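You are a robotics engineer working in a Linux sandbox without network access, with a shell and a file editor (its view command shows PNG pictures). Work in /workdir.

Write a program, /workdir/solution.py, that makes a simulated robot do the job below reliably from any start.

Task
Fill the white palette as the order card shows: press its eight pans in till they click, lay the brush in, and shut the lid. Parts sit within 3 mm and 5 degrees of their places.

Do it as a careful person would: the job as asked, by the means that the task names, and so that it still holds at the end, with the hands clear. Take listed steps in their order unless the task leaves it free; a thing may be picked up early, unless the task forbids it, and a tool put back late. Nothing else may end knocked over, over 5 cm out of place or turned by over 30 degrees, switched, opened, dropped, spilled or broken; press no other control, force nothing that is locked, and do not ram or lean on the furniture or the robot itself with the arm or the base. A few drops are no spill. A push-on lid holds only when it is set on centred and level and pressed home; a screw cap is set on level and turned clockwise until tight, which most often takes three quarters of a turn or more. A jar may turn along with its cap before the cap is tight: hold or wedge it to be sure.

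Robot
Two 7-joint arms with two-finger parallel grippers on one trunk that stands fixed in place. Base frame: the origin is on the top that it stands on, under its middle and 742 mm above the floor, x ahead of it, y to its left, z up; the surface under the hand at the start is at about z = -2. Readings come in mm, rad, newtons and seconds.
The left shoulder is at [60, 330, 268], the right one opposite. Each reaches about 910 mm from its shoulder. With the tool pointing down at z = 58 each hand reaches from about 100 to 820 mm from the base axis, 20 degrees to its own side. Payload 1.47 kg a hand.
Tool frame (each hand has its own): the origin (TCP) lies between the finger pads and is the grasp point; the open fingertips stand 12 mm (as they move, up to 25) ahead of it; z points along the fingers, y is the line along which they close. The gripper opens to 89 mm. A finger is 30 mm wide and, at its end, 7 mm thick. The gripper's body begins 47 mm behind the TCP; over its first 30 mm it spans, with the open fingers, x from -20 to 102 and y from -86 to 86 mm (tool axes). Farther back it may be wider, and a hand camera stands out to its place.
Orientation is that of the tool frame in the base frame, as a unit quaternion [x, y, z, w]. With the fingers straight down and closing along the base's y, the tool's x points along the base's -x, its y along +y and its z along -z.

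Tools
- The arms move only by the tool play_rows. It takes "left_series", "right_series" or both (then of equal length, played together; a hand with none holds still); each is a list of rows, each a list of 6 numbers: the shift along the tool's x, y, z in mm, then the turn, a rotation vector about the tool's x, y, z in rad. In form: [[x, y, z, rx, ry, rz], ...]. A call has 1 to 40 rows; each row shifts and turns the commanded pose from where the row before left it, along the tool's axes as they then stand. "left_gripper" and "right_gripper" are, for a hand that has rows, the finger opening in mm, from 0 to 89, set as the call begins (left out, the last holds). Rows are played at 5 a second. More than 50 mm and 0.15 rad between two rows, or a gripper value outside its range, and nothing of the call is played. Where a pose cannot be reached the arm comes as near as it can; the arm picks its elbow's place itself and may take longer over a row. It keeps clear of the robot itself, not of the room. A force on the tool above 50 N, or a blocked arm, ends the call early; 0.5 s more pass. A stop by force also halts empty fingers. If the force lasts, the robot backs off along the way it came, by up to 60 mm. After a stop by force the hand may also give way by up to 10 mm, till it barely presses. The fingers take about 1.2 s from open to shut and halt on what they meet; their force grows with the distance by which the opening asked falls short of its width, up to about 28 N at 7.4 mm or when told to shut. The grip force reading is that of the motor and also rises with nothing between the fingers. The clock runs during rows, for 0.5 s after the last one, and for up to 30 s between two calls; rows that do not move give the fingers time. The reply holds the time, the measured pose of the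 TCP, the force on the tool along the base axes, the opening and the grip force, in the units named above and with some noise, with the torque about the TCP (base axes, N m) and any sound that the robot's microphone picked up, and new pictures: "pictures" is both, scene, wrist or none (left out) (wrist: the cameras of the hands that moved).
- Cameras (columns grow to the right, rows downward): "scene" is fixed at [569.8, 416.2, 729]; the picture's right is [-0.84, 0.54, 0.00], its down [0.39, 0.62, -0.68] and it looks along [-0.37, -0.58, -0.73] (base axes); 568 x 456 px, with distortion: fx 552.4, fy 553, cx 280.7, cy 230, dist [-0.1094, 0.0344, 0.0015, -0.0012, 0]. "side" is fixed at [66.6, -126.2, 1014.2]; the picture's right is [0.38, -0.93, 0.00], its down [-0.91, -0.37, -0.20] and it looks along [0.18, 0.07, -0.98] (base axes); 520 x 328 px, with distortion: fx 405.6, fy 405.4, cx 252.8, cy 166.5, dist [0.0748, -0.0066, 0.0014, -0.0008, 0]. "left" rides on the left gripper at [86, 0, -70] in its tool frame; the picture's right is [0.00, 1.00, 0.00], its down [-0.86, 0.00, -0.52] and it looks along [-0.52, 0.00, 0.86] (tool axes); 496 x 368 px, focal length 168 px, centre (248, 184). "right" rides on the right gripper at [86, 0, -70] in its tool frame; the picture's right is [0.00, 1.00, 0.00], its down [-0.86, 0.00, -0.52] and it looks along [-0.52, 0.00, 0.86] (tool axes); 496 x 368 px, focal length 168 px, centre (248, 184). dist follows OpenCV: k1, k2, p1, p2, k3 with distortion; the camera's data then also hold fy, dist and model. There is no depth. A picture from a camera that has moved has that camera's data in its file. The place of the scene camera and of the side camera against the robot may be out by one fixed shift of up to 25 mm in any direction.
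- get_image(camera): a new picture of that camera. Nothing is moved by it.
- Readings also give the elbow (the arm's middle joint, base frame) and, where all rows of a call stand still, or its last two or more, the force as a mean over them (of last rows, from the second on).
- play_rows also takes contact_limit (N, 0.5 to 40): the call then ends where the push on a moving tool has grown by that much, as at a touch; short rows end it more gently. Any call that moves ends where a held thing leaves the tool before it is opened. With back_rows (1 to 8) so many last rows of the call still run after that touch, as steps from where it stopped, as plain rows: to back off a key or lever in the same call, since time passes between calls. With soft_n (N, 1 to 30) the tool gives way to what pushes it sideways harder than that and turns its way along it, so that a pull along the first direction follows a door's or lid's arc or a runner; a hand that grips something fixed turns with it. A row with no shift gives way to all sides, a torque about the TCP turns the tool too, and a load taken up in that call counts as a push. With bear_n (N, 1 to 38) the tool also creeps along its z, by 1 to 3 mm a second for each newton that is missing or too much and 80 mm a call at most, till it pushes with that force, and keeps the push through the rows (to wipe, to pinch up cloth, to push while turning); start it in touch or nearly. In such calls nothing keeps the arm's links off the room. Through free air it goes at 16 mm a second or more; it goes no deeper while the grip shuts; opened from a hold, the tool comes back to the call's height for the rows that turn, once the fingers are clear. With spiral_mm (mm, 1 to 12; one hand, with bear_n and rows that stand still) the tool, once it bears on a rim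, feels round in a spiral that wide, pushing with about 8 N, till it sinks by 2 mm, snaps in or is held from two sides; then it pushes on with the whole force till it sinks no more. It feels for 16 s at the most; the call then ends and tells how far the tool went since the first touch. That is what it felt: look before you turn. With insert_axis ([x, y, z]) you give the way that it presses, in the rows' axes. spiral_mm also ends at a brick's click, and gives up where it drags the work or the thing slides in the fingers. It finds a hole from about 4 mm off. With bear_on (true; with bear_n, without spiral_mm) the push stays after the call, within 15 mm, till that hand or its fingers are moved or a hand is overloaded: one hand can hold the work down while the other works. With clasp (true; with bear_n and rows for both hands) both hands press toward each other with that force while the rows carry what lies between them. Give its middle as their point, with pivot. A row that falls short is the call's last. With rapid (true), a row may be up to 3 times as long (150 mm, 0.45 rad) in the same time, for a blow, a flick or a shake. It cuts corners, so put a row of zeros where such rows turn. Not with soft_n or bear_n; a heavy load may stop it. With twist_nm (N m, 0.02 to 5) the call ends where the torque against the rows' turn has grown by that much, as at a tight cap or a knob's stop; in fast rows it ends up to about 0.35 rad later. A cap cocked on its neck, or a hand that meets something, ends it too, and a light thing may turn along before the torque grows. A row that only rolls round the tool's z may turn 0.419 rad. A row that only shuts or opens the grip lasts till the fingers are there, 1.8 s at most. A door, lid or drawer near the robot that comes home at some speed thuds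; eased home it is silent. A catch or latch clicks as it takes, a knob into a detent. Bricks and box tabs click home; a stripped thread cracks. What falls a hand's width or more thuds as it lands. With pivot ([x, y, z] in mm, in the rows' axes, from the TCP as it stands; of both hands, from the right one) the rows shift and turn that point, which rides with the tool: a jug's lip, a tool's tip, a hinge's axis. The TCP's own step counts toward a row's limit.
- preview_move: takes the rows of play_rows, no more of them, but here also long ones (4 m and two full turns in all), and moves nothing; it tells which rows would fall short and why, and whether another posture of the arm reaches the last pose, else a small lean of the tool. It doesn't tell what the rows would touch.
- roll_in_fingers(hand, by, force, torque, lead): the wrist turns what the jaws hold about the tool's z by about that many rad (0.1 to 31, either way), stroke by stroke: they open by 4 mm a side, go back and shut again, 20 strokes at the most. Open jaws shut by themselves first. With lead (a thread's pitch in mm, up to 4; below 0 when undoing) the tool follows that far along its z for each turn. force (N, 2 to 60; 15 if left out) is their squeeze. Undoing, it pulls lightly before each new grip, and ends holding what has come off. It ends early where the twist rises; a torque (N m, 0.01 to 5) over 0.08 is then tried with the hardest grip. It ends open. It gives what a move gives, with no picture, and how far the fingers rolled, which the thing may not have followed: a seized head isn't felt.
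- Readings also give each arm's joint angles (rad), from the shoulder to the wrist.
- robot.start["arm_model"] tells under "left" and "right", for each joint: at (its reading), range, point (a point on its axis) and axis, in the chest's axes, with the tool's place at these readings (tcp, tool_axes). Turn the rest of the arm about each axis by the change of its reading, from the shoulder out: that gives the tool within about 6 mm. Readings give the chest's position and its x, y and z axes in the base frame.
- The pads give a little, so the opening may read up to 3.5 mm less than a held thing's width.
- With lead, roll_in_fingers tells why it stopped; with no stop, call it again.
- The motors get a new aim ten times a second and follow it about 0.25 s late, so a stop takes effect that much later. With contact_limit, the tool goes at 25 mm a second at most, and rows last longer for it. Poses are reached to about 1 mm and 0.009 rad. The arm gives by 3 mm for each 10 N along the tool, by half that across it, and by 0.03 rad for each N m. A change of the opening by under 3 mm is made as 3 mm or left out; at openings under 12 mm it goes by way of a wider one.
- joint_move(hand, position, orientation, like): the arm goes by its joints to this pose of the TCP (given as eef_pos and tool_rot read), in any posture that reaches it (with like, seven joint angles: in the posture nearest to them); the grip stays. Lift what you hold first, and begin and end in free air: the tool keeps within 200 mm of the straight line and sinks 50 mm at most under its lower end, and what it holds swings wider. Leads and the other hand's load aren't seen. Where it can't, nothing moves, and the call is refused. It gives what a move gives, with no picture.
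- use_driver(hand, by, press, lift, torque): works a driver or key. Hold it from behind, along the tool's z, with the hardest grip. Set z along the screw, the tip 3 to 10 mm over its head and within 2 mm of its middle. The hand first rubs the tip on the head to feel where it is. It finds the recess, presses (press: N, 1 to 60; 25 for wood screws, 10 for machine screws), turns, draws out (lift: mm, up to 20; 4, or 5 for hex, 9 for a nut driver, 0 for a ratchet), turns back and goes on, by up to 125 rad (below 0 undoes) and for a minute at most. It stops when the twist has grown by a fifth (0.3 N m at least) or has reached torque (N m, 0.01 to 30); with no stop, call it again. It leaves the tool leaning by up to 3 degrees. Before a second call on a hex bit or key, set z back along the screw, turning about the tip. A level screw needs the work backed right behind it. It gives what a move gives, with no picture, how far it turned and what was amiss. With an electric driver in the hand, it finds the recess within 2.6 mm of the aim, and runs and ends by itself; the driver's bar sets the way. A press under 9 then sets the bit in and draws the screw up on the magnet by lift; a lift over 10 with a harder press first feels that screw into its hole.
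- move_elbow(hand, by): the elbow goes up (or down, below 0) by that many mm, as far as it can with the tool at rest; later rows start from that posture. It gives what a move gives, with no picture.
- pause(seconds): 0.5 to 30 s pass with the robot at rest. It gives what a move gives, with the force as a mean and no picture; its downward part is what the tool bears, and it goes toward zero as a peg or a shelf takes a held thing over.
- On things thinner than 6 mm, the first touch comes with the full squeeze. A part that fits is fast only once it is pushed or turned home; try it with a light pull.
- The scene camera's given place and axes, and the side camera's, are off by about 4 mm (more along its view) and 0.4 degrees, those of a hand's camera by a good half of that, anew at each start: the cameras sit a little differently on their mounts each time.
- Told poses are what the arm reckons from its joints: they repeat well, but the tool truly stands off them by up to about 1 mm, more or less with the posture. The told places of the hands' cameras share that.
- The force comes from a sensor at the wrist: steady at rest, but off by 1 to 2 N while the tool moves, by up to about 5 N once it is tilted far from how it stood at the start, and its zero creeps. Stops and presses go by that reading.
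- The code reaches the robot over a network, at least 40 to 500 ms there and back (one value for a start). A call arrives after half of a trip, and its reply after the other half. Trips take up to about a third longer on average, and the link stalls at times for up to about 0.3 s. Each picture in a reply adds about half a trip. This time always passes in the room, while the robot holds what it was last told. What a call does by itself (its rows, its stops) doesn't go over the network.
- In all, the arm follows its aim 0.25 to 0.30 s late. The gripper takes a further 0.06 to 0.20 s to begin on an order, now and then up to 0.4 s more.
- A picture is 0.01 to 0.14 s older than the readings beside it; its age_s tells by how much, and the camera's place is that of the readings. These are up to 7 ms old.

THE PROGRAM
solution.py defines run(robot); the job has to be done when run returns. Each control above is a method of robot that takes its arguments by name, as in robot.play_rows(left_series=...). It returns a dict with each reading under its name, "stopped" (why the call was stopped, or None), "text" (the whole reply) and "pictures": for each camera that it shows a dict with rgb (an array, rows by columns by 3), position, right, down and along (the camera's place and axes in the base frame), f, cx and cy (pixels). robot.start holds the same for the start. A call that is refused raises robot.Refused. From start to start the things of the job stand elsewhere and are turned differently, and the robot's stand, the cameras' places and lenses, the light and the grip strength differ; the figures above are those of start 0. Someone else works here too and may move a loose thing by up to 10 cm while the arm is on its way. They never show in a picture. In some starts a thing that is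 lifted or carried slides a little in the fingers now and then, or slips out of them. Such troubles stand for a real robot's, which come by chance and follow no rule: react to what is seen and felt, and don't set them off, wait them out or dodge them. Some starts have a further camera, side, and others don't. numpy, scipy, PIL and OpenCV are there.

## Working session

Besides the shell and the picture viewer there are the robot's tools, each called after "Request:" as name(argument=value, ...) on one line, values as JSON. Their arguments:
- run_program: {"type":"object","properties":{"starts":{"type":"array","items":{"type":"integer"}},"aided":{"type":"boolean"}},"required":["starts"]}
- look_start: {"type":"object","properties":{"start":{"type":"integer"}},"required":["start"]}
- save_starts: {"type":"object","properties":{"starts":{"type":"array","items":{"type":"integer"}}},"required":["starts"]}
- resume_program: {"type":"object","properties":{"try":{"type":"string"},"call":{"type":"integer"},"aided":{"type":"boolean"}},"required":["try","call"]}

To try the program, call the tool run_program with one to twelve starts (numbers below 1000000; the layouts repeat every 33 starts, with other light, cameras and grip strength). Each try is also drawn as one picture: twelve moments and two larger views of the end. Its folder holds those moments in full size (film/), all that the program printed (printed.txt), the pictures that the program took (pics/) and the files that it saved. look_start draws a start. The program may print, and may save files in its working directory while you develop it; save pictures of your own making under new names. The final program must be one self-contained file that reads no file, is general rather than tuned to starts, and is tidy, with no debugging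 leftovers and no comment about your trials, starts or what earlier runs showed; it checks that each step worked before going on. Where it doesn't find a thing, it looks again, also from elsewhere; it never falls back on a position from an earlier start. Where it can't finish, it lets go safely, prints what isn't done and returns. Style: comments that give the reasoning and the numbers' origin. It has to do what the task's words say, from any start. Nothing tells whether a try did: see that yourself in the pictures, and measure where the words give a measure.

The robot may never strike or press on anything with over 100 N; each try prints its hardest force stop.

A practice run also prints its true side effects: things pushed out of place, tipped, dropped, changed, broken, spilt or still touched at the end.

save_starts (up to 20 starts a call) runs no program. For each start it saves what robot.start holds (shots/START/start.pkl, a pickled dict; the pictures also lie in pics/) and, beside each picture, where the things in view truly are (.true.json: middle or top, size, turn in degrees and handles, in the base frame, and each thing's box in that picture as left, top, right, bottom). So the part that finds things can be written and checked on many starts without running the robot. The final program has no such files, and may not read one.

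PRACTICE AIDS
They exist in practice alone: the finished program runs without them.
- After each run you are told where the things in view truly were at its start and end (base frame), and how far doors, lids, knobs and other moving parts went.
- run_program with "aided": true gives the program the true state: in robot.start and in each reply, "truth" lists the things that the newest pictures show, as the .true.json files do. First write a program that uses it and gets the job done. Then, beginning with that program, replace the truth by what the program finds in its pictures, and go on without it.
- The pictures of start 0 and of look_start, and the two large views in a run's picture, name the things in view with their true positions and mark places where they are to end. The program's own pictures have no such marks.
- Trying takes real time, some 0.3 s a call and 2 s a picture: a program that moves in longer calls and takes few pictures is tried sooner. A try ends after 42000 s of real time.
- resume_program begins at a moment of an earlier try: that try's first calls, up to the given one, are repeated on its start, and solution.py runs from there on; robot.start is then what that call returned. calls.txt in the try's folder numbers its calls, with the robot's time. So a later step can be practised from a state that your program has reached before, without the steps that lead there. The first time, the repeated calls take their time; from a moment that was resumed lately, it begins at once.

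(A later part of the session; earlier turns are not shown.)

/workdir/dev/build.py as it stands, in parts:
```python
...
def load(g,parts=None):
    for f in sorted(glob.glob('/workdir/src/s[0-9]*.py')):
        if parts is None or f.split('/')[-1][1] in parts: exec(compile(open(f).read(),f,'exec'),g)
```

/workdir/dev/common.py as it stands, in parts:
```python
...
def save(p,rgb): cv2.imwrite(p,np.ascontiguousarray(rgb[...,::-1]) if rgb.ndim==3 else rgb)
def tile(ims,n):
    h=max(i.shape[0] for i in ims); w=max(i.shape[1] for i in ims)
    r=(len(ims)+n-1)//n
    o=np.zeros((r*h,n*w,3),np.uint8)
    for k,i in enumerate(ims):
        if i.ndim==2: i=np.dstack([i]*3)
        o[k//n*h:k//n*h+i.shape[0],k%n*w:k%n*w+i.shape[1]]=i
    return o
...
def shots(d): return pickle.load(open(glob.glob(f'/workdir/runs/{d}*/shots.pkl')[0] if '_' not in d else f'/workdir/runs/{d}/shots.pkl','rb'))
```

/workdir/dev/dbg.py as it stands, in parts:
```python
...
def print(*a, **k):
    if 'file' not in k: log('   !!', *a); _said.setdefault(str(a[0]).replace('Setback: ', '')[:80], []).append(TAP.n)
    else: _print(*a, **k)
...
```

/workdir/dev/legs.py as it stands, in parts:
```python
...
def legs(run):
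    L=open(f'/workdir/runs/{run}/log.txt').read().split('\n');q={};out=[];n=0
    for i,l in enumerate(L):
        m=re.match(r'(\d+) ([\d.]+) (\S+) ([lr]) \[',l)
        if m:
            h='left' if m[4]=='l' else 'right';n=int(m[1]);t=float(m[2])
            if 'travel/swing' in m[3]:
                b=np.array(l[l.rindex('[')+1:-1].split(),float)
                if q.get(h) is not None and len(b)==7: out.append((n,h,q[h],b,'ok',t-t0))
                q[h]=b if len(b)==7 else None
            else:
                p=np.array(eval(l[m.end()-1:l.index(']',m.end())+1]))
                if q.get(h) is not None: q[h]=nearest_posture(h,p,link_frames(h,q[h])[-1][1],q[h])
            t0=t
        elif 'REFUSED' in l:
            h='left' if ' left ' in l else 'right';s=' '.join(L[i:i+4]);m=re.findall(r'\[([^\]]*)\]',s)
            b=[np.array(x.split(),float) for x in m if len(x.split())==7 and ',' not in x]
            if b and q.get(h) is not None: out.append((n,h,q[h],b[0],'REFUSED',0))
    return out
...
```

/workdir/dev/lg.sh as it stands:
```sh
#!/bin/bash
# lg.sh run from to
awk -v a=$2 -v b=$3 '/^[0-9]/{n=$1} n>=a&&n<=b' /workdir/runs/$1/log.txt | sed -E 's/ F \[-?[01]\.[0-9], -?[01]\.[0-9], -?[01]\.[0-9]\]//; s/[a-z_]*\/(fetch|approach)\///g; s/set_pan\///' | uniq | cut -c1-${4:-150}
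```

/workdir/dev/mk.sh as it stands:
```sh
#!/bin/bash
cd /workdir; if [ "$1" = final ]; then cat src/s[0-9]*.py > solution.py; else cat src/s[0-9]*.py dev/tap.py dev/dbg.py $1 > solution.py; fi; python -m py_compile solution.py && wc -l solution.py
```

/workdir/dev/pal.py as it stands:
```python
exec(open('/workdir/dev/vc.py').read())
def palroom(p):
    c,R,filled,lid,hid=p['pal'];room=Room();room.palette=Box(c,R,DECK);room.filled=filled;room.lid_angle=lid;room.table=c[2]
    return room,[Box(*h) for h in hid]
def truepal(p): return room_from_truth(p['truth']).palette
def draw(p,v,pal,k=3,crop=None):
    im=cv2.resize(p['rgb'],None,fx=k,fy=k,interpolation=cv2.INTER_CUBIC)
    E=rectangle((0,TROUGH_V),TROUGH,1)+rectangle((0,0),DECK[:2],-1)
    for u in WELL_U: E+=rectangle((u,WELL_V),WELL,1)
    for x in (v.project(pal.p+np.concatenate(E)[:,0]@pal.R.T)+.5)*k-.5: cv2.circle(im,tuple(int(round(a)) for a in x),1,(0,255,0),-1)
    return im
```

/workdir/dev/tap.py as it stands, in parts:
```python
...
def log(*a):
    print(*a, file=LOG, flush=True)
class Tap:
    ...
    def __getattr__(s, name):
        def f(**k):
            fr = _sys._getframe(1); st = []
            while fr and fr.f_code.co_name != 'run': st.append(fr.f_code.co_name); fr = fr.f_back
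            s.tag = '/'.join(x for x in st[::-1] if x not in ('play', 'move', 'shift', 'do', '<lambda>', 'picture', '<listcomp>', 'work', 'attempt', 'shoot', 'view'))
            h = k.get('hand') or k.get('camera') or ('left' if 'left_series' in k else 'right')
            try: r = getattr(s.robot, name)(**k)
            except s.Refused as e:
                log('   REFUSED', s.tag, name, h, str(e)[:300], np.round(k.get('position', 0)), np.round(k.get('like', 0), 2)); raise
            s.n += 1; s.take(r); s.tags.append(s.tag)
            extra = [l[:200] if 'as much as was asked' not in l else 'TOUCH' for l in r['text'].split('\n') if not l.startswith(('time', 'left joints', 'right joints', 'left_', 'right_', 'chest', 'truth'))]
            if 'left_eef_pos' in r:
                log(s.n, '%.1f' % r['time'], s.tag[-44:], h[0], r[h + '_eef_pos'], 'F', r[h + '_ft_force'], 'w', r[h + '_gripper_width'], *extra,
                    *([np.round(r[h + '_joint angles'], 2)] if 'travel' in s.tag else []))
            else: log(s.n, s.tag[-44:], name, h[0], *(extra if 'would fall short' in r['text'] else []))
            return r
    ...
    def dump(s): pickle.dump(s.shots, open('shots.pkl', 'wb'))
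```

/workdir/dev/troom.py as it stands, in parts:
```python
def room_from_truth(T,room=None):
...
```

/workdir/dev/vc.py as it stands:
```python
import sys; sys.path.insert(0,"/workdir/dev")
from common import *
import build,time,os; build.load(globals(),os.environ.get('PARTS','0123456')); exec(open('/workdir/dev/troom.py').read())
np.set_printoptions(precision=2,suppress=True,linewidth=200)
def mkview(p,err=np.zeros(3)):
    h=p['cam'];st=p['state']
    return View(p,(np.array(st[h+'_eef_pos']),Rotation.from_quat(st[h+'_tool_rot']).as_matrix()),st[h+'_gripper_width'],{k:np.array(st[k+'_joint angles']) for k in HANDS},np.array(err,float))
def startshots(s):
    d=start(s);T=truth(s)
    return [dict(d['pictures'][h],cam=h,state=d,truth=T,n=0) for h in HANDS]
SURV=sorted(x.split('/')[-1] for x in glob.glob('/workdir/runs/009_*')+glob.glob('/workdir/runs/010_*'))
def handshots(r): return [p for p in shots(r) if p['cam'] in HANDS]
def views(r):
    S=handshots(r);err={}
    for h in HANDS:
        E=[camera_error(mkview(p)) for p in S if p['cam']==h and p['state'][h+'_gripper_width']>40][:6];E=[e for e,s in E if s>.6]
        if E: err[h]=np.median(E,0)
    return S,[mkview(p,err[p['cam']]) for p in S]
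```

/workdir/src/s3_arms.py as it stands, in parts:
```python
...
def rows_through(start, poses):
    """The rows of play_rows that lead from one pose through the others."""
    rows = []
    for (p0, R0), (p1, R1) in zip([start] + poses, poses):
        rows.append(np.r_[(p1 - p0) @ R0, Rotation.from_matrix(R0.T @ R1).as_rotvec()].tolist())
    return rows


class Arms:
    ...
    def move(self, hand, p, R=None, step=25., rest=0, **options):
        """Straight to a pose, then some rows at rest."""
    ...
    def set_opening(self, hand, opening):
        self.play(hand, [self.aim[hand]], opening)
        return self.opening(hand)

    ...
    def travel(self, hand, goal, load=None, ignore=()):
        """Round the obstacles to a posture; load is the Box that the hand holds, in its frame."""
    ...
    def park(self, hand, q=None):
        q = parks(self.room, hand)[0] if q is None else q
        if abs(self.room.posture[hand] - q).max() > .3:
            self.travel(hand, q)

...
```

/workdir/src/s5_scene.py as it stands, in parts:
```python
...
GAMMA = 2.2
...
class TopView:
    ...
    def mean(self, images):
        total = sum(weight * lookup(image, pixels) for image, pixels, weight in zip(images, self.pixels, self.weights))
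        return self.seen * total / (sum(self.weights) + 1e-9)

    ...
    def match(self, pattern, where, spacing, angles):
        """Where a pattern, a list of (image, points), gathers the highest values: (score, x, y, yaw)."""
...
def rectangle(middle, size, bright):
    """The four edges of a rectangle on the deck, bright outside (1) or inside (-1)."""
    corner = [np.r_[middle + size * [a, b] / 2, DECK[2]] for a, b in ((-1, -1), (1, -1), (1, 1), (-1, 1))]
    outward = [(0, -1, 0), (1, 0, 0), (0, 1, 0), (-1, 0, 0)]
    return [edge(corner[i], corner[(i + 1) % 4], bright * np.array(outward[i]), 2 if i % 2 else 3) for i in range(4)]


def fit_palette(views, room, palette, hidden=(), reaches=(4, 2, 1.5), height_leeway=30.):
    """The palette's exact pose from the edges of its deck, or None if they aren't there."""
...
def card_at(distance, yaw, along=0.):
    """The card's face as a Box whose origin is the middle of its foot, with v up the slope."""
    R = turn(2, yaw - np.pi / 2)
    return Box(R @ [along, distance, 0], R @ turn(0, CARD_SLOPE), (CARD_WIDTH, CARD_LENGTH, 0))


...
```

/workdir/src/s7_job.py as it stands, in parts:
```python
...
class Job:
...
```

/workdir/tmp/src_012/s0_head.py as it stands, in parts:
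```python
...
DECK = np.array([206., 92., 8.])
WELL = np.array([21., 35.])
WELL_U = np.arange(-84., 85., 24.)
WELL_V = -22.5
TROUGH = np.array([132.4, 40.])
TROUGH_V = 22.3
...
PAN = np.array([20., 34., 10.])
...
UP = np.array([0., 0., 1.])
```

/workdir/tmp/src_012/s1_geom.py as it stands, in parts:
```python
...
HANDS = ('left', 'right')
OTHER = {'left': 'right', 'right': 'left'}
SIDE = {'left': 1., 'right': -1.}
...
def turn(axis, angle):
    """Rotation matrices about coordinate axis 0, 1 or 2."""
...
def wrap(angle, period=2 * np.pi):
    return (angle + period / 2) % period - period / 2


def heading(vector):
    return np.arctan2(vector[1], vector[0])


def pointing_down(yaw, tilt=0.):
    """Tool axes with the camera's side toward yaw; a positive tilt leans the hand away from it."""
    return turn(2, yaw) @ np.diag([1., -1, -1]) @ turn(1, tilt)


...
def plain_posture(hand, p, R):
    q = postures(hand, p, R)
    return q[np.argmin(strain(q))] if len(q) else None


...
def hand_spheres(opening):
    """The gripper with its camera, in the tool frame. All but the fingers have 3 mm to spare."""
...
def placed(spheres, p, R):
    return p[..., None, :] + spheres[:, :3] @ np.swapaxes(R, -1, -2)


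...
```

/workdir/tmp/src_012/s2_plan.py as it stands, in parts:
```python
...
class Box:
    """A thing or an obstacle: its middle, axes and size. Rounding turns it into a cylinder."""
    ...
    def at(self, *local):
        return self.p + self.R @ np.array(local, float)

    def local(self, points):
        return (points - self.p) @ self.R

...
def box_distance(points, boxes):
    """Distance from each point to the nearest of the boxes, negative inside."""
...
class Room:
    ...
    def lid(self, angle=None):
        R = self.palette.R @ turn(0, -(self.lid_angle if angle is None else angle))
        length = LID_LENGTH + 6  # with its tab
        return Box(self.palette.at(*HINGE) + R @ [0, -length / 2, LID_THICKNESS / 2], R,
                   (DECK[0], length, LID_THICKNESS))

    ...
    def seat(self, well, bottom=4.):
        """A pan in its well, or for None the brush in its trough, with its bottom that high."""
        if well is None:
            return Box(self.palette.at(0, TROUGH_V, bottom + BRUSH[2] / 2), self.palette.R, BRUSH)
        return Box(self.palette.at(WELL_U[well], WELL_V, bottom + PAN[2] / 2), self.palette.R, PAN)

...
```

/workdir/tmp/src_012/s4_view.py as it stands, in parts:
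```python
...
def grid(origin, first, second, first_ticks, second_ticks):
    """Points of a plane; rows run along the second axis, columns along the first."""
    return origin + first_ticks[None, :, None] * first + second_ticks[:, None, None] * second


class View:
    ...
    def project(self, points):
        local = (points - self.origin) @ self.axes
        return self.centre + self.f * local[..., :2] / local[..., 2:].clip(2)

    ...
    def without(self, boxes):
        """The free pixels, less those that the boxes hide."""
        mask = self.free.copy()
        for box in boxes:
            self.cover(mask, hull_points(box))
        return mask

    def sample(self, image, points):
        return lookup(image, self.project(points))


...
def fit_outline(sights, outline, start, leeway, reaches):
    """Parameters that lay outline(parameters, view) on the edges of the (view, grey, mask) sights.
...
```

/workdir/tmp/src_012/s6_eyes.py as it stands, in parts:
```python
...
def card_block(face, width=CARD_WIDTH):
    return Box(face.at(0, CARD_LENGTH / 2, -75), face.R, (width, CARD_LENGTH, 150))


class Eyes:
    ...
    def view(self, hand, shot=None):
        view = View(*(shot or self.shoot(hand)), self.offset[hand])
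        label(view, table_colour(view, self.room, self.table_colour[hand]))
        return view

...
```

View /workdir/tmp/a.png

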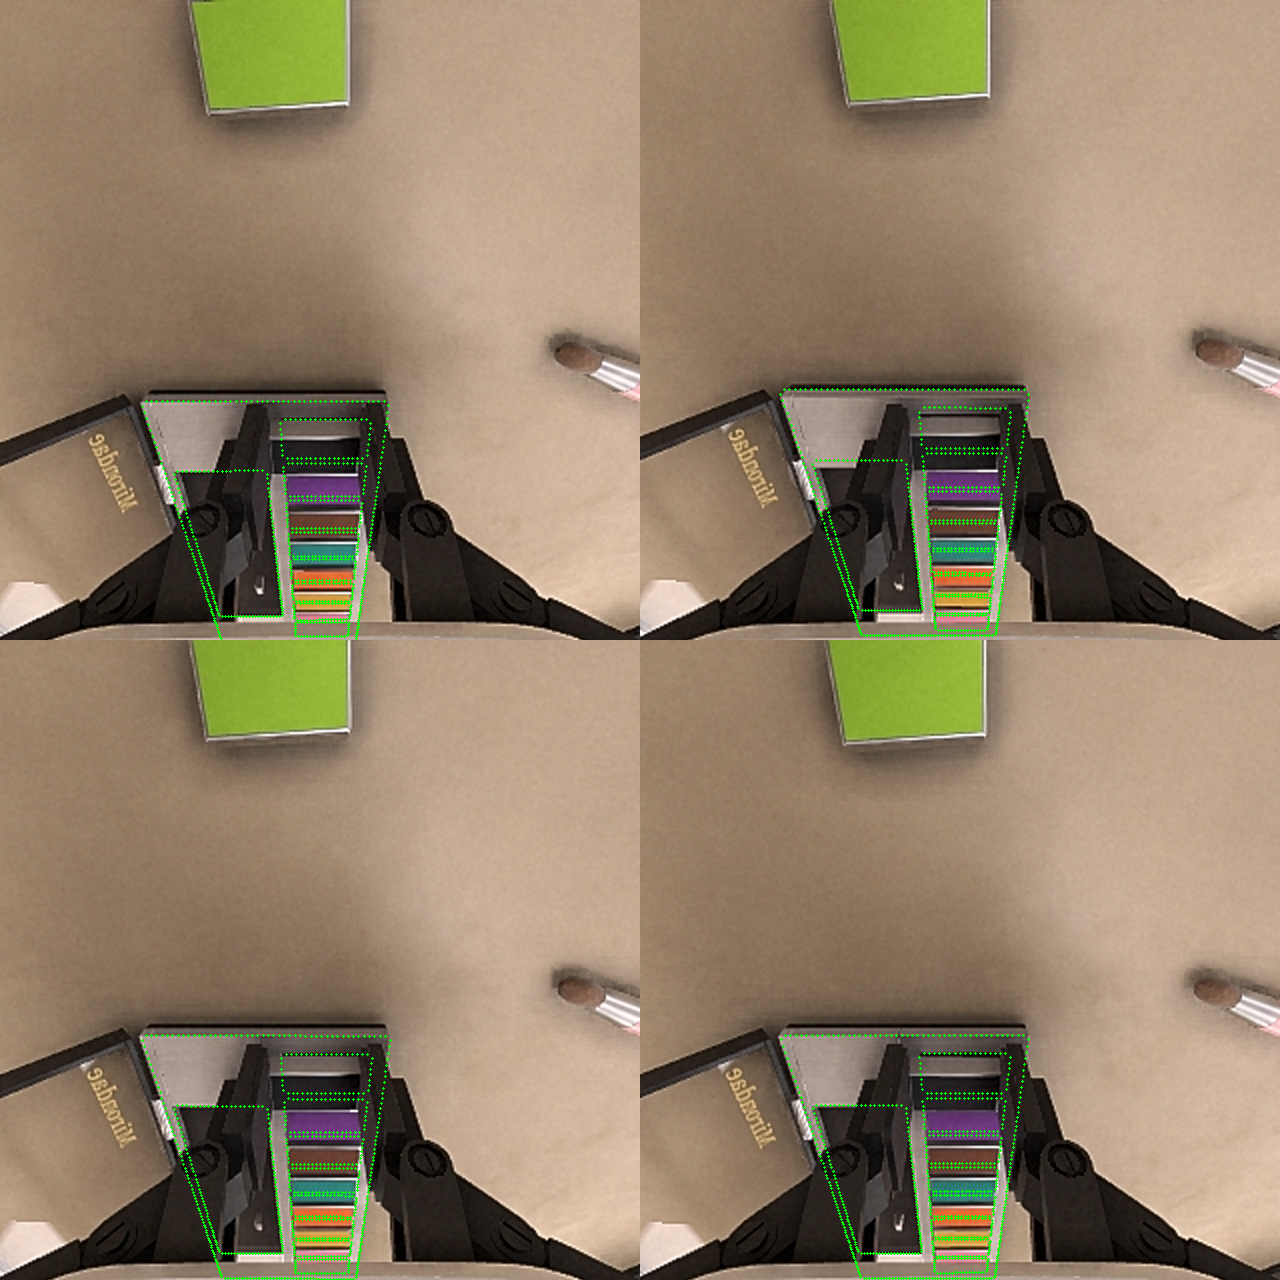

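```bash
cd /workdir && cat > dev/ins.py <<'E'
exec(open('/workdir/dev/pal.py').read())
import re
def insertions(pattern):
    out=[]
    for d in sorted(glob.glob('/workdir/runs/'+pattern)):
        r=d.split('/')[-1];f='/workdir/tmp/ins_%s.pkl'%r
        if not os.path.exists(f):
            S,V=views(r);H={p['n']:(p,v) for p,v in zip(S,V) if 'held' in p};o=[];last=[];tcp=None
            for l in open(d+'/log.txt'):
                m=re.match(r'(\d+) ',l)
                if m and int(m[1]) in H: last=last[-1:]+[int(m[1])]
                if m and 'feel_into_well/touch' in l: tcp=np.array(eval(l[l.index('['):l.index(']')+1]))
                if '# feel' in l and len(last)==2:
                    w=l.split();o.append(dict(run=r,name=w[2],ok=w[3]=='True',tries=int(w[5]),tcp=tcp,shots=[H[n][0] for n in last],err=[(H[n][1].origin-H[n][0]['position'])@H[n][1].R for n in last]))
            pickle.dump(o,open(f,'wb'))
        out+=pickle.load(open(f,'rb'))
    for o in out: o['views']=[mkview(p,e) for p,e in zip(o['shots'],o['err'])]
    return out
E
cat > tmp/a.py <<'E'
exec(open('/workdir/dev/ins.py').read())
I=insertions('01[23]_*');print(len(I));ims=[]
seen=set()
for o in I:
    if o['name'] not in('white','black','brown') or (o['run'],o['name']) in seen: continue
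    seen.add((o['run'],o['name']))
    for p,v in zip(o['shots'],o['views']):
        name,c,R,found=p['held'];t=np.array(p['truth'][name+' eyeshadow pan']['centre']);c=c+R[:,0]*((t-c)@R[:,0])
        if (v.origin-c)@R[:,0]<0: R=R@turn(2,np.pi)
        pts=grid(c+5*UP,R[:,0],R[:,1],np.arange(-18,24,.25),np.arange(-20,20,.25))
        im=cv2.remap(p['rgb'],v.project(pts).astype(np.float32),None,cv2.INTER_CUBIC)
        pr=im[40:120].mean((0,2));cv2.polylines(im,[np.c_[np.arange(len(pr)),159-pr*.6].astype(np.int32)],False,(0,255,0))
        for x in (-10,10): cv2.line(im,(int((x+18)*4),0),(int((x+18)*4),25),(255,0,0),1)
        ims.append(im)
save('tmp/a.png',tile(ims,8))
E
python tmp/a.py
```

```text
52
```

View /workdir/tmp/a.png

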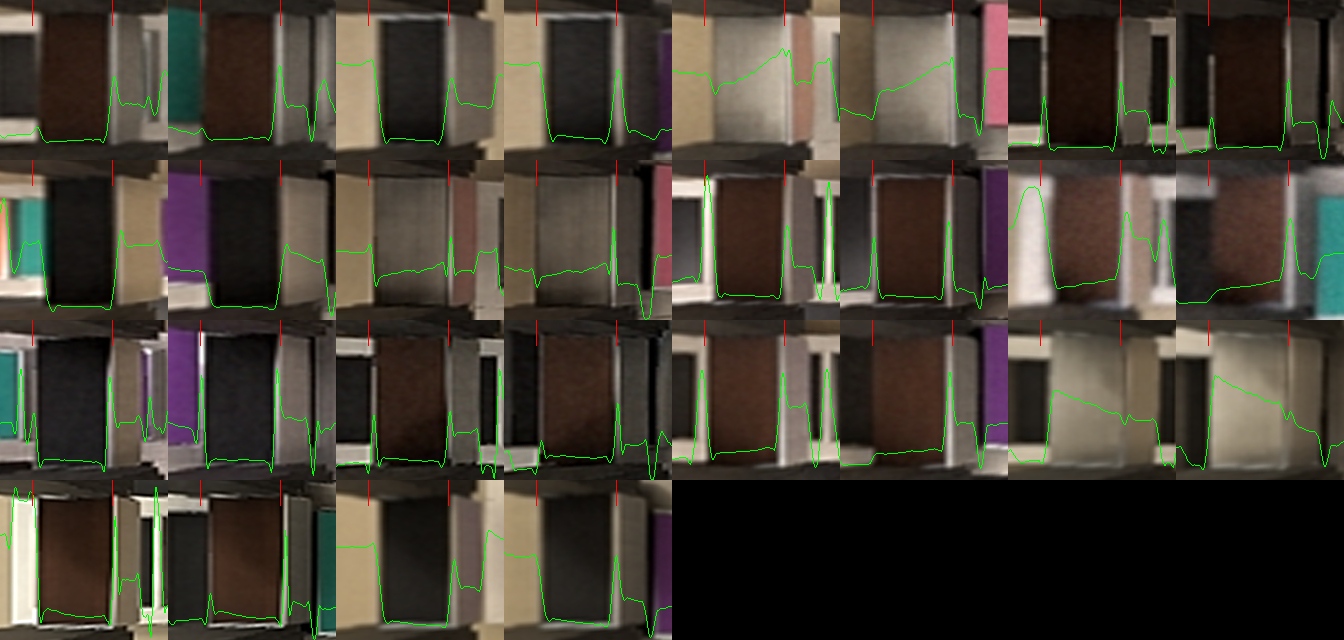

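```bash
cd /workdir && cat > tmp/a.py <<'E'
exec(open('/workdir/dev/ins.py').read())
I=insertions('01[23]_*')
def held2(view,pan,leeway,g=1.,wn=.5):
    ticks=np.arange(-22,22,.1)
    toward=pan.R[:,0]*np.sign(pan.R[:,0]@view.R[:,0])
    points=grid(pan.at(0,0,PAN[2]/2),toward,pan.R[:,1],ticks,np.arange(-10.,10.5))
    profile=view.sample(view.rgb,points).mean(0)
    step=np.linalg.norm(ndimage.gaussian_filter1d(profile**g,3,axis=0,order=1),axis=1)
    faint=np.log(np.linalg.norm(ndimage.gaussian_filter1d(np.log(profile+10),3,axis=0,order=1),axis=1)+.003)
    score=np.roll(faint,85)+np.roll(faint,-85)-2*ndimage.maximum_filter1d(faint,120)
    c=np.where(abs(ticks)<leeway,score,-99).argmax()
    e=[ticks[i-10+step[i-10:i+11].argmax()] for i in (c-85,c+85)]
    return e,toward
rows=[]
for o in I:
    r=[]
    for p,v in zip(o['shots'],o['views']):
        name,c,R,found=p['held'];t=np.array(p['truth'][name+' eyeshadow pan']['centre'])
        e,tw=held2(v,Box(c,R,PAN),7);r+=[e[0]+(c-t)@tw,e[1]+(c-t)@tw]
    room,hid=palroom(p);tp=truepal(p);well=np.argmin(abs(WELL_U-tp.local(t)[0]))
    room.palette=fit_palette([v],room,room.palette,hid);s=room.seat(well).p;room.palette=tp;st=room.seat(well).p
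    land=(o['tcp']-v.p)@tw
    r+=[(s-st)@tw,(s-c)@tw-np.mean(e)-land,(s-c)@tw-e[1]+9-land,(st-t)@tw-land,(v.p-o['tcp'])[2]];rows.append(r)
    if abs(np.array(r[:4])-[-8,9,-8,9]).max()>1.6 or abs(r[4])>1.3 or abs(r[5])>1.3: print(o['run'],p['n'],name,o['ok'],o['tries'],np.round(r,1))
A=np.array(rows);A=A[A[:,-1]>1.6];print(len(A),A.mean(0),A.std(0),sep='\n')
E
python tmp/a.py
```

```text
012_start0 96 orange True 12 [-8.7 10.1 -9.2  8.9  0.2 -3.6 -3.6 -3.9  1.9]
012_start0 146 gold True 2 [ -7.8  10.4 -11.8   6.2  -2.9   0.5   0.5   0.7   2.1]
012_start0 181 purple True 9 [ -8.7   9.4 -12.1   6.2  -3.   -4.   -4.1  -3.9   1.5]
012_start0 308 white True 1 [-6.4 11.8 -9.3  7.2 -0.   0.7  1.5 -0.3  1.8]
013_start35 132 gold True 13 [-6.8 10.7 -8.6  9.7  0.5 -3.7 -3.8 -3.7  1.5]
013_start35 295 black True 1 [-7.2 11.1 -8.1  9.8  1.4  0.2  0.2 -0.3  2.8]
013_start38 39 purple True 1 [-8.8  9.6 -9.4  8.9  0.   1.4  1.2  1.1  2.7]
013_start49 73 gold True 11 [-10.8   7.5 -10.8   7.1  -0.5   0.4   0.4  -1.    1.7]
013_start49 149 teal True 1 [-7.8 10.9 -8.9  9.2  1.4  1.   0.9 -0.2  3.8]
013_start49 343 black False 14 [-8.9  8.7 -9.1  8.5  3.9  2.1  2.3 -2.1  0.9]
013_start49 417 black True 10 [-8.7  9.7 -8.9  8.7  4.   1.8  2.  -2.3  1.4]
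013_start49 482 black False 14 [-8.   9.3 -9.   8.5  3.5 -0.   0.2 -3.8  0.1]
013_start55 49 purple True 1 [-10.9   7.7 -10.4   8.1  -0.    0.4   0.2  -0.7   2.6]
013_start55 93 brown True 1 [-9.6  8.7 -9.8  8.5 -0.8  0.3  0.1  0.4  2.3]
013_start55 150 teal True 1 [-9.8  8.2 -9.7  8.1 -1.   0.2  0.3  0.4  2.8]
013_start55 186 orange True 1 [ -9.2   8.5 -10.7   7.8  -1.1   0.4   0.2   0.1   2.3]
013_start61 179 pink True 1 [ -6.8  11.2 -10.1   8.2  -0.4   1.8   1.6   1.3   1.6]
013_start61 277 pink True 1 [-7.  10.9 -9.3  8.8 -0.2 -0.1 -0.2 -0.2  3.8]
013_start61 326 pink True 1 [ -9.4   8.7 -10.8   8.2   0.4   0.6   0.1  -1.1   2.5]
013_start61 358 gold True 1 [-9.1  9.4 -9.9  8.3  0.1  0.2  0.1 -0.7  3.5]
013_start61 437 orange True 1 [-10.4   7.8 -10.2   7.9   0.2   0.2   0.1  -1.2   2.6]
013_start61 469 teal False 14 [-9.2  9.6 -9.  10.   0.5 -3.5 -4.  -3.5  0.3]
013_start61 519 teal True 7 [-5.7 12.  -9.3  8.8  0.4  0.7  0.7  0.2  3.8]
013_start61 612 brown True 1 [-8.7  9.4 -7.  10.7  0.6 -0.2 -0.1  1.   3. ]
013_start61 677 purple True 1 [-6.3 11.4 -8.9  9.  -0.2  1.3  1.3  1.4  1.7]
41
[-8.31  9.69 -9.19  8.78  0.07  0.26  0.27 -0.02  2.62]
[1.12 1.03 0.89 0.84 0.73 0.78 0.8  0.86 0.61]
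```

```bash
cd /workdir && cat > tmp/a.py <<'E'
exec(open('/workdir/dev/ins.py').read())
I=insertions('01[23]_*')
def fit2(views, room, palette, hidden, mode, reaches=(4, 2, 1.5), height_leeway=30.):
    hollows = rectangle((0, TROUGH_V), TROUGH, 1)
    del hollows[2]
    for well, u in enumerate(WELL_U):
        hollows += rectangle((u, WELL_V), WELL, 1) * (well not in room.filled)
    hollows, rim = np.concatenate(hollows), rectangle((0, 0), DECK[:2], -1)
    del rim[2];rim=np.concatenate(rim)
    hidden = [*hidden] + [room.seat(well, 5) for well in room.filled]
    edges, sights = {}, []
    for view in views:
        E=[]
        for e,m in zip((hollows,rim),mode):
            e=e.copy();ray = palette.local(view.origin) - e[:, 0];side=(ray * e[:, 2]).sum(1)
            if m is None: e=e[side>-.25*ray[:,2]]
            else: e[side<0,0,2]-=m
            E.append(e)
        edges[view] = np.concatenate(E)
        sights.append((view, 255 * (view.rgb[..., 2] / 255) ** GAMMA, view.without(hidden)))
    def pose(x): return palette.p + x[:3], palette.R @ turn(2, x[3] / 100)
    def outline(x, view):
        p, R = pose(x)
        return edges[view] @ R.T + np.outer([1, 0, 0], p)
    x, found, count = fit_outline(sights, outline, np.zeros(4), np.array([30, 30, height_leeway, 30]), reaches)
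    return Box(*pose(x), DECK),found,count
for mode,hl in (((None,0),30),((None,4),30),((None,None),30),((4,4),30),((2,4),30),((None,4),.1),((4,4),.1)):
    rows=[]
    for o in I:
        r=[]
        for k,(p,v) in enumerate(zip(o['shots'],o['views'])):
            room,hid=palroom(p);tp=truepal(p);t=np.array(p['truth'][o['name']+' eyeshadow pan']['centre']);well=np.argmin(abs(WELL_U-tp.local(t)[0]))
            if hl<1 and k: room.palette.p[2]=p['held'][1][2]-13
            f,found,count=fit2([v],room,room.palette,hid,mode,height_leeway=hl if k else 30);at=(WELL_U[well],WELL_V,8)
            r+=[*((f.at(*at)-tp.at(*at))@pointing_down(heading(v.R[:,0]))),np.degrees(wrap(f.yaw-tp.yaw)),found,found/count]
        rows.append(r)
    A=np.array(rows);print(mode,hl,'\n mean',A.mean(0),'\n sd  ',A.std(0),'\n max',abs(A).max(0)[[0,1,2,3,6,7,8,9]],'min',A.min(0)[[4,5,10,11]])
E
python tmp/a.py
```

```text
(None, 0) 30 
 mean [  0.12  -0.15  -0.58   0.06 234.81   0.97   0.27  -0.08  -0.58   0.05 179.58   0.91] 
 sd   [ 0.8   0.47  0.72  0.24 71.46  0.06  1.19  0.49  0.71  0.25 71.16  0.07] 
 max [2.95 1.39 2.14 0.53 3.99 1.28 1.94 0.62] min [101.     0.68  68.     0.69]
(None, 4) 30 
 mean [ -0.33  -0.11  -0.45   0.05 225.88   0.93  -0.16  -0.07  -0.47   0.05 174.5    0.89] 
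 sd   [ 0.97  0.48  0.72  0.24 73.17  0.08  1.05  0.51  0.71  0.25 68.76  0.09] 
 max [3.46 1.39 2.14 0.54 3.01 1.28 1.94 0.64] min [101.     0.68  68.     0.64]
(None, None) 30 
 mean [  0.14  -0.14  -0.59   0.05 224.56   0.97   0.04  -0.06  -0.59   0.03 171.25   0.92] 
 sd   [ 0.83  0.47  0.72  0.24 75.68  0.06  0.81  0.49  0.72  0.24 77.9   0.07] 
 max [2.95 1.39 2.14 0.51 3.01 1.28 1.94 0.49] min [101.     0.68  49.     0.69]
(4, 4) 30 
 mean [  0.02  -0.11  -1.96   0.05 238.44   0.83   0.29  -0.05  -1.82   0.05 183.1    0.75] 
 sd   [ 0.77  0.54  0.99  0.28 77.84  0.07  1.85  0.54  1.6   0.26 76.07  0.11] 
 max [2.86 1.48 4.29 0.62 5.68 1.21 6.33 0.61] min [106.     0.59  63.     0.49]
(2, 4) 30 
 mean [ -0.17  -0.12  -1.26   0.05 257.31   0.89   0.22  -0.03  -1.54   0.07 200.71   0.83] 
 sd   [ 0.84  0.5   0.81  0.26 86.31  0.08  1.38  0.55  0.97  0.26 83.39  0.09] 
 max [2.97 1.47 2.63 0.62 3.93 1.3  3.92 0.58] min [115.     0.55  76.     0.62]
(None, 4) 0.1 
 mean [ -0.33  -0.11  -0.45   0.05 225.88   0.93  -0.16  -0.08  -0.64   0.05 173.98   0.88] 
 sd   [ 0.97  0.48  0.72  0.24 73.17  0.08  0.95  0.5   0.74  0.25 69.19  0.09] 
 max [3.46 1.39 2.14 0.54 3.04 1.27 2.03 0.64] min [101.     0.68  68.     0.68]
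(4, 4) 0.1 
 mean [  0.02  -0.11  -1.96   0.05 238.44   0.83  -0.32  -0.07  -0.68   0.03 189.71   0.78] 
 sd   [ 0.77  0.54  0.99  0.28 77.84  0.07  1.16  0.48  0.75  0.26 78.73  0.11] 
 max [2.86 1.48 4.29 0.62 3.39 1.26 2.05 0.63] min [106.     0.59  76.     0.49]
```

```bash
cd /workdir && cat > dev/moves.py <<'E'
import sys; sys.path.insert(0,"/workdir/dev")
from common import *
for d in sorted(glob.glob('/workdir/runs/'+sys.argv[1]+'*')):
    last={};o=[]
    for p in shots(d.split('/')[-1]):
        for n in p['seen']:
            t=p['truth'][n]
            if 'centre' not in t or 'lid' in n: continue
            c=np.array(t['centre'])
            if n in last and np.linalg.norm((c-last[n][0])[:2])>7 and max(c[2],last[n][0][2])<(20 if 'pan' in n or 'brush' in n else 999): o.append('[%d-%d %s %s %s]'%(last[n][1],p['n'],n.replace(' eyeshadow pan',''),(c-last[n][0]).astype(int).tolist(),t.get('tilt')))
            last[n]=c,p['n']
    print(d[-8:],*o)
E
python dev/moves.py 01; dev/lg.sh 013_start49 226 275 150 | grep -vE '# plan|descend' | head -24; dev/lg.sh 013_start35 172 182 130 | grep -v '# plan' ; dev/lg.sh 013_start35 229 237 130 | grep -v '# plan'
```

```text
start101
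start104
start108
start110
start115
start127
start131
start152
1_start0
2_start0 [249-265 pink [64, 139, 0] 0]
_start35 [226-230 purple [-77, 23, 0] 0] [317-334 white [173, 182, 0] 0]
_start38 [85-97 refill palette [4, 39, 1] 1] [85-97 orange [4, -9, 0] 0] [85-97 brown [-41, 49, 3] 168] [85-97 purple [6, 50, 2] 1] [127-130 refill palette [-10, -28, 0] 0] [127-130 brown [-11, -29, 0] 167] [127-130 purple [-13, -37, 0] 0] [173-179 refill palette [-44, -217, 0] 0] [173-179 double brush [-220, -256, -740] 46] [173-179 brown [-35, -189, 0] 167] [173-179 purple [-158, -234, 0] 0]
_start49 [149-169 brown [-55, -23, 0] 0] [230-244 refill palette [-122, 17, 0] 0] [230-244 pink [-122, 16, 0] 0] [230-244 gold [-122, 17, 0] 0] [230-244 orange [-122, 17, 0] 0] [230-244 teal [-122, 16, 0] 0] [230-244 brown [-122, 16, 0] 0] [230-244 purple [-122, 16, 0] 0] [244-252 refill palette [8, -3, 8] 11] [262-275 purple [-124, 49, -12] 0] [319-328 black [-139, 76, -9] 0] [343-381 black [-139, 75, -9] 0] [393-402 black [-139, 74, -9] 0] [455-470 black [-136, 77, -5] 0] [482-520 black [-138, 75, -9] 0] [532-542 black [-138, 74, -9] 0] [554-563 black [-138, 76, -9] 0] [578-587 black [-139, 74, -9] 0] [626-635 black [-37, 8, -5] 0]
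_start53
_start55 [68-77 brown [-12, -173, 0] 0] [119-136 teal [-45, -125, 0] 0]
_start61 [99-116 pink [-54, -225, -5] 0] [150-166 pink [-26, -240, -5] 0] [199-215 pink [-25, -240, -5] 0] [248-264 pink [-24, -240, -5] 0] [297-313 pink [-24, -239, -5] 0] [410-425 orange [-217, -3, -5] 0] [469-507 teal [18, 120, -9] 0] [551-566 teal [19, 116, -5] 0] [641-650 double brush [-3, -7, -3] 37] [641-650 purple [36, -18, 0] 0] [699-715 black [170, -149, 0] 0]
226 408.7 press l [407.0, -171.9, 39.3] w 0.0
227 410.1 set_pan l [411.2, -172.7, 73.5] w 0.0
   !! Setback: the purple pan didn't click
228 411.9 travel/swing l [406.8, -165.7, 72.8] w 0.0 [ 0.92  0.63  0.05  1.62 -0.04  0.89 -0.5 ]
229 413.6 set_opening l [406.9, -166.0, 73.1] w 47.5
230 pick get_image l
   # notice green:1:1 purple:2:1
234 421.3 pick l [407.3, -166.5, 33.4] w 47.5
235 423.4 pick/set_opening l [407.4, -166.5, 33.6] w 33.8
236 425.2 pick l [407.1, -165.9, 72.6] F [0.6, 1.4, -2.4] w 33.8
   # aside c0.00 l q0 t0.00 s0 ASIDE open44 [ 285. -150.   25.] 0.2s
237 426.9 travel/swing l [284.6, -150.3, 65.7] F [1.0, 0.7, -2.0] w 33.8 [ 1.1   0.42  0.03  1.99 -0.02  0.74 -0.34]
240 432.2 lay_aside/release/set_opening l [285.2, -150.3, 34.1] w 44.3
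241 433.6 lay_aside l [285.0, -149.8, 64.7] w 44.3
242 438.2 travel/swing l [285.3, -154.2, 66.2] w 44.3 [ 1.16  0.43 -0.02  1.97  0.02  0.74  2.78]
243 439.7 set_opening l [285.3, -154.1, 66.0] w 48.2
244 pick get_image l
   # notice purple:2:3
248 446.3 pick l [285.8, -157.7, 34.7] w 48.2
249 448.4 pick/set_opening l [285.8, -157.8, 34.7] w 33.8
250 450.0 pick l [285.5, -158.0, 66.3] w 33.8
251 451.4 travel/swing l [407.1, -171.9, 72.8] w 33.8 [ 0.96  0.64  0.01  1.6  -0.    0.9   2.62]
252 hover get_image l
   # palette None
172 283.6 travel/swing l [157.8, 58.0, 127.7] w 0.0 [ 1.2  -0.48  0.03  2.8   0.02  0.82  0.72]
173 284.8 travel/swing l [158.4, 59.0, 66.9] w 0.0 [ 1.18 -0.29  0.04  2.87  0.03  0.56  0.72]
174 286.4 set_opening l [158.3, 58.9, 67.3] w 47.6
175 pick get_image l
176 287.6 pick/descend l [158.3, 59.0, 67.3] w 47.6
177 290.0 pick/descend/touch l [158.2, 58.4, 33.7] w 47.6
178 292.0 pick/descend/touch l [157.9, 58.5, 27.4] w 47.6 TOUCH
179 292.9 pick l [157.8, 58.5, 32.2] w 47.6
180 294.1 pick/set_opening l [158.3, 57.7, 33.6] F [-0.1, 1.2, 4.5] w 26.0
181 295.8 pick/set_opening l [158.2, 57.9, 33.6] w 47.6
   !! Setback: the fingers missed the pink one
182 297.3 recover/back_off l [157.9, 58.3, 72.1] w 47.6
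229 371.8 set_opening l [205.7, -146.9, 69.2] w 48.4
230 pick get_image l
231 372.9 pick/descend l [205.7, -147.0, 69.2] w 48.4
232 375.4 pick/descend/touch l [212.6, -141.3, 36.4] w 48.4
233 378.0 pick/descend/touch l [211.8, -140.7, 24.8] w 48.4 TOUCH
234 378.9 pick l [211.9, -140.6, 29.1] w 48.4
235 380.1 pick/set_opening l [211.9, -140.9, 29.3] w 26.3
236 381.5 pick/set_opening l [211.9, -140.9, 29.3] w 48.4
   !! Setback: the fingers missed the purple one
237 382.9 recover/back_off l [204.3, -147.8, 68.6] w 48.4
```

```bash
cd /workdir && grep -B1 -E '^(170|171|225|226|227) ' runs/013_start35/log.txt | grep plan; cat > dev/show.py <<'E'
import sys; sys.path.insert(0,"/workdir/dev")
from common import *
ims=[]
for a in sys.argv[1:]:
    if '_' in a: S={p['n']:p for p in shots(a) if p['cam'] in('left','right')};continue
    im=S[int(a)]['rgb'].copy();cv2.putText(im,a,(3,14),0,.5,(255,0,0),1);ims.append(im)
save('/workdir/tmp/a.png',tile(ims,min(len(ims),3 if len(ims)!=4 else 2)))
E
python dev/show.py 013_start35 175 230; dev/lg.sh 013_start35 362 375 130 | cut -c1-140;  dev/lg.sh 013_start61 626 650 130 | cut -c1-140
```

```text
   # plan purple c1.65 l q0 t0.25 s0 final open48 lid 100 0.9s
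   # plan purple c0.56 l q0 t0.25 s0 final open48 lid 100 0.3s
362 swing_lid get_image l
   # palette [306.56 -27.08  -1.13] 86.09 moved [0.72 0.53 0.95] err [0.1 0.3 0.4]
363 597.7 swing_lid l [266.6, -24.3, 154.2] w 0.0
364 600.6 swing_lid/touch l [266.7, -24.6, 114.3] w 0.0
365 603.6 swing_lid l [211.8, -20.5, 96.3] w 0.0
366 605.1 swing_lid l [216.8, -20.9, 131.7] w 0.0
367 swing_lid get_image l
   # palette [306.02 -26.98  -0.54] 86.0 moved [0.06 0.54 0.59] err [0.2 0.9 1. ]
   # lid seen 129 129.4
   # plan brush c0.25 l q2 t0.00 s0 final open26 lid 126 0.1s
368 607.8 travel/swing l [189.5, -172.4, 132.2] w 0.0 [ 1.29  0.27  0.03  1.98 -0.01  0.89  1.51]
369 609.4 travel/swing l [117.9, -215.5, 66.2] w 0.0 [ 1.44  0.47  0.03  1.9  -0.01  0.77  0.88]
370 610.9 set_opening l [118.3, -214.8, 66.3] w 26.0
371 pick get_image l
372 612.0 pick/descend l [117.2, -213.0, 67.5] w 26.0
373 613.7 pick/descend/touch l [117.3, -213.3, 52.5] w 26.0 left hand out of reach, approached as far as the arm can: row 5 (row 5
374 616.8 pick/descend/touch l [117.2, -213.2, 51.4] w 26.0
   !! Setback: the hand feels no ground
375 618.3 recover/back_off l [117.4, -212.8, 84.5] w 26.0 left hand out of reach, approached as far as the arm can: row 4 (row 4: 
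   # plan brush c0.25 l q0 t0.00 s0 final open26 lid 126 0.1s
626 978.7 travel/swing r [348.5, -21.3, 136.4] w 0.0 [ 0.86 -0.03 -0.04  2.35  0.    0.82  2.45]
627 979.9 travel/swing r [348.2, -20.1, 110.9] w 0.0 [ 0.86  0.03 -0.04  2.38  0.    0.74  2.45]
628 swing_lid get_image r
   # palette [355.81 115.6   -7.72] -183.13 moved [ 0.07  1.23 -0.27] err [-0.3  1.3  1.8]
629 981.3 swing_lid r [348.9, -21.4, 111.1] w 0.0
630 983.7 swing_lid/touch r [348.3, -22.0, 87.4] w 0.0 TOUCH
   !! Setback: the fingers are stopped on their way to the lid
631 985.2 recover/back_off r [348.3, -21.5, 127.5] w 0.0
   # plan purple c3.39 r q2 t0.00 s0 ASIDE open48 lid 60 0.6s
   # lidplan 60 ('right', 0.2, 0, array([ 0.,  0., -1.])) 0.1s
632 990.4 travel/swing r [348.2, -21.7, 110.5] w 0.0 [ 0.78  0.02  0.04  2.38 -0.    0.74 -0.69]
633 swing_lid get_image r
   # palette [354.32 115.65  -7.53] -182.11 moved [1.49 0.03 0.19] err [0.3 3.3 2. ]
634 991.7 swing_lid r [349.0, -21.5, 110.5] w 0.0
635 994.6 swing_lid/touch r [349.6, -22.1, 71.2] w 0.0
636 1000.2 swing_lid r [352.6, 85.9, 102.2] w 0.0
637 1001.8 swing_lid r [352.6, 80.7, 141.0] w 0.0
638 swing_lid get_image r
   # palette None
   # palette [354.34 119.9   -7.82] -181.96 moved [ 0.51  0.67 -0.29] err [ 0.3 -0.9  1.7]
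   # lid seen 62 62.5
   # plan purple c2.39 r q2 t0.00 s0 ASIDE open48 lid 60 0.4s
639 1007.0 travel/swing r [295.9, 6.7, 56.8] w 0.0 [ 0.88  0.12  0.08  2.46 -0.03  0.56 -2.77]
640 1008.7 set_opening r [296.1, 6.9, 57.0] w 47.5
641 pick get_image r
642 1010.1 pick/descend r [296.1, 6.9, 57.0] w 47.5
643 1012.6 pick/descend/touch r [296.2, 6.4, 22.2] w 47.5
644 1014.9 pick/descend/touch r [296.8, 6.9, 14.6] w 47.5 TOUCH
645 1015.9 pick r [296.0, 6.2, 18.0] w 47.5
646 1017.9 pick/set_opening r [296.1, 6.3, 18.1] w 34.1
647 1019.4 pick r [296.0, 6.8, 56.5] w 34.1
   # aside c0.04 r q2 t0.00 s0 ASIDE open44 [375. -45.  18.] 0.6s
648 1024.0 travel/swing r [335.6, -16.1, 57.1] w 26.0 stopped (right hand): the held thing left the tool; the commanded pose is no
   !! Setback: stopped (right hand): the held thing left the tool; the commanded pose is now the measured one
649 1027.8 seek/travel/swing r [311.5, 33.2, 83.5] w 26.0 [ 0.95  0.14  0.02  2.33 -0.    0.67  2.27]
650 seek/look_at get_image r
   # notice brush:2:2 purple:2:1
   # plan purple c1.82 r q2 t-0.25 s0 final open48 lid 100 0.4s
   # lidplan 100 ('right', 0.02, 0, array([ 0.,  0., -1.])) 0.1s
```

View /workdir/tmp/a.png

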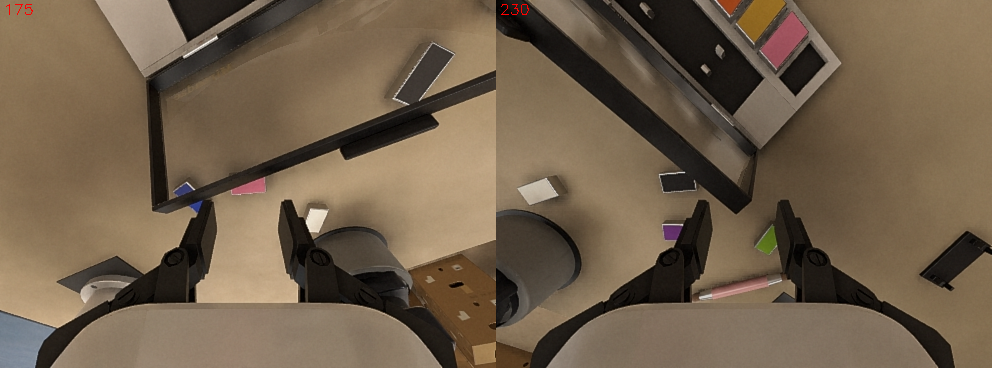

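```bash
cd /workdir && grep -h 'lid seen' runs/013*/log.txt | awk '{printf "%s/%s ", $4,$5}'; echo; grep -E '^(373|375|380) ' runs/013_start35/log.txt | cut -c1-420; cat > tmp/a.py <<'E'
exec(open('/workdir/dev/pal.py').read())
for r in ('013_start35','013_start61','013_start49','013_start55'):
    S=handshots(r);o=[];l=None
    for p in S:
        a=p['truth']['refill palette lid']['now']
        if l is None or abs(a-l)>1.5: o.append('%d(%.0fs):%.0f'%(p['n'],p['state']['time'],a));l=a
    print(r,*o)
S,V=views('013_start35')
for p,v in zip(S,V):
    if p['n']==175:
        room=room_from_truth(p['truth']);T=hand_spheres(47.6)
        for a in (room.lid_angle,np.radians(126)):
          for z in (27.4,24):
            g=box_distance(placed(T,np.array([157.9,58.5,z]),v.R),[room.lid(a)])-T[:,3];print(np.degrees(a),z,g.min(),T[g.argmin()])
        print(p['truth']['pink eyeshadow pan'],np.degrees(heading(v.R[:,0])),v.R[:,2])
E
python tmp/a.py
```

```text
126/125.8 100/99.3 129/129.4 125/125.8 125/125.8 136/134.9 136/135.0 135/135.0 130/135.0 134/135.0 128/125.8 99/100.2 128/125.8 99/99.5 127/125.8 62/62.5 100/101.1 
373 613.7 lay_brush/fetch/pick/descend/touch l [117.3, -213.3, 52.5] F [0.7, 0.5, 0.0] w 26.0 left hand out of reach, approached as far as the arm can: row 5 (row 5: the arm would meet the robot's body; short by 3.0 mm and 0.0 rad)
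375 618.3 recover/back_off l [117.4, -212.8, 84.5] F [0.8, 0.4, 0.0] w 26.0 left hand out of reach, approached as far as the arm can: row 4 (row 4: the arm would meet the other arm; short by 7.0 mm and 0.0 rad)
380 627.4 lay_brush/fetch/pick/descend/touch l [118.0, -213.8, 52.6] F [0.7, 0.6, 0.1] w 26.0 left hand out of reach, approached as far as the arm can: row 5 (row 5: the arm would meet the robot's body; short by 4.0 mm and 0.0 rad)
013_start35 0(0s):126 120(201s):128 184(299s):130 226(366s):99 367(605s):129 410(681s):6
013_start61 0(0s):126 150(256s):128 215(353s):131 248(403s):134 638(1002s):62 659(1043s):101
013_start49 0(0s):126 109(200s):127 198(363s):131 244(440s):133 252(451s):135
013_start55 0(0s):126 68(144s):128 115(231s):100
129.1 27.4 6.189832040833547 [  0.   -50.8  -45.73  20.  ]
129.1 24 5.1085662745960505 [  0. -28. -69.  25.]
126.0 27.4 8.516693818157407 [  0. -28. -69.  25.]
126.0 24 7.256287415250242 [  0. -28. -69.  25.]
{'name': 'pink eyeshadow pan', 'centre': [162.0, 57.0, 4.0], 'size': [20.0, 34.0, 10.0], 'yaw': -22.0, 'tilt': 0, 'foot_top_z': [-1.0, 9.0]} -27.65559006420629 [ 0. -0. -1.]
```

```bash
cd /workdir && cat > dev/x_guard.py <<'E'

def _run(robot):
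    job=Job(robot);arms=job.arms;room=job.room;out=[]
    for hand in HANDS:
        if arms.pose(hand)[0][2] < 315: arms.move(hand, np.r_[arms.aim[hand][0][:2], 320], step=45)
    room.fixed = [card_block(card_at(400, 0), 900), Box((300, 0, 50), np.eye(3), (900, 1800, 130))]
    for hand in HANDS:
        s=SIDE[hand];arms.park(OTHER[hand]);arms.set_opening(hand,26)
        for y in (150,90,0,-90,-130,-170,-210,-250):
            R=pointing_down(0.);p=np.array([200,y*s,250.])
            arms.travel(hand,plain_posture(hand,p,R))
            for x in range(-20,181,20):
                P=[(np.array([x,y*s,z]),R) for z in range(250,19,-10)]
                t=robot.preview_move(**{hand+'_series':rows_through(arms.aim[hand],P)})['text']
                out.append((hand,x,y*s,t,dict(room.posture)))
    pickle.dump(out,open('guard.pkl','wb'))
E
dev/mk.sh dev/x_guard.py
```

```text
1882 solution.py
```

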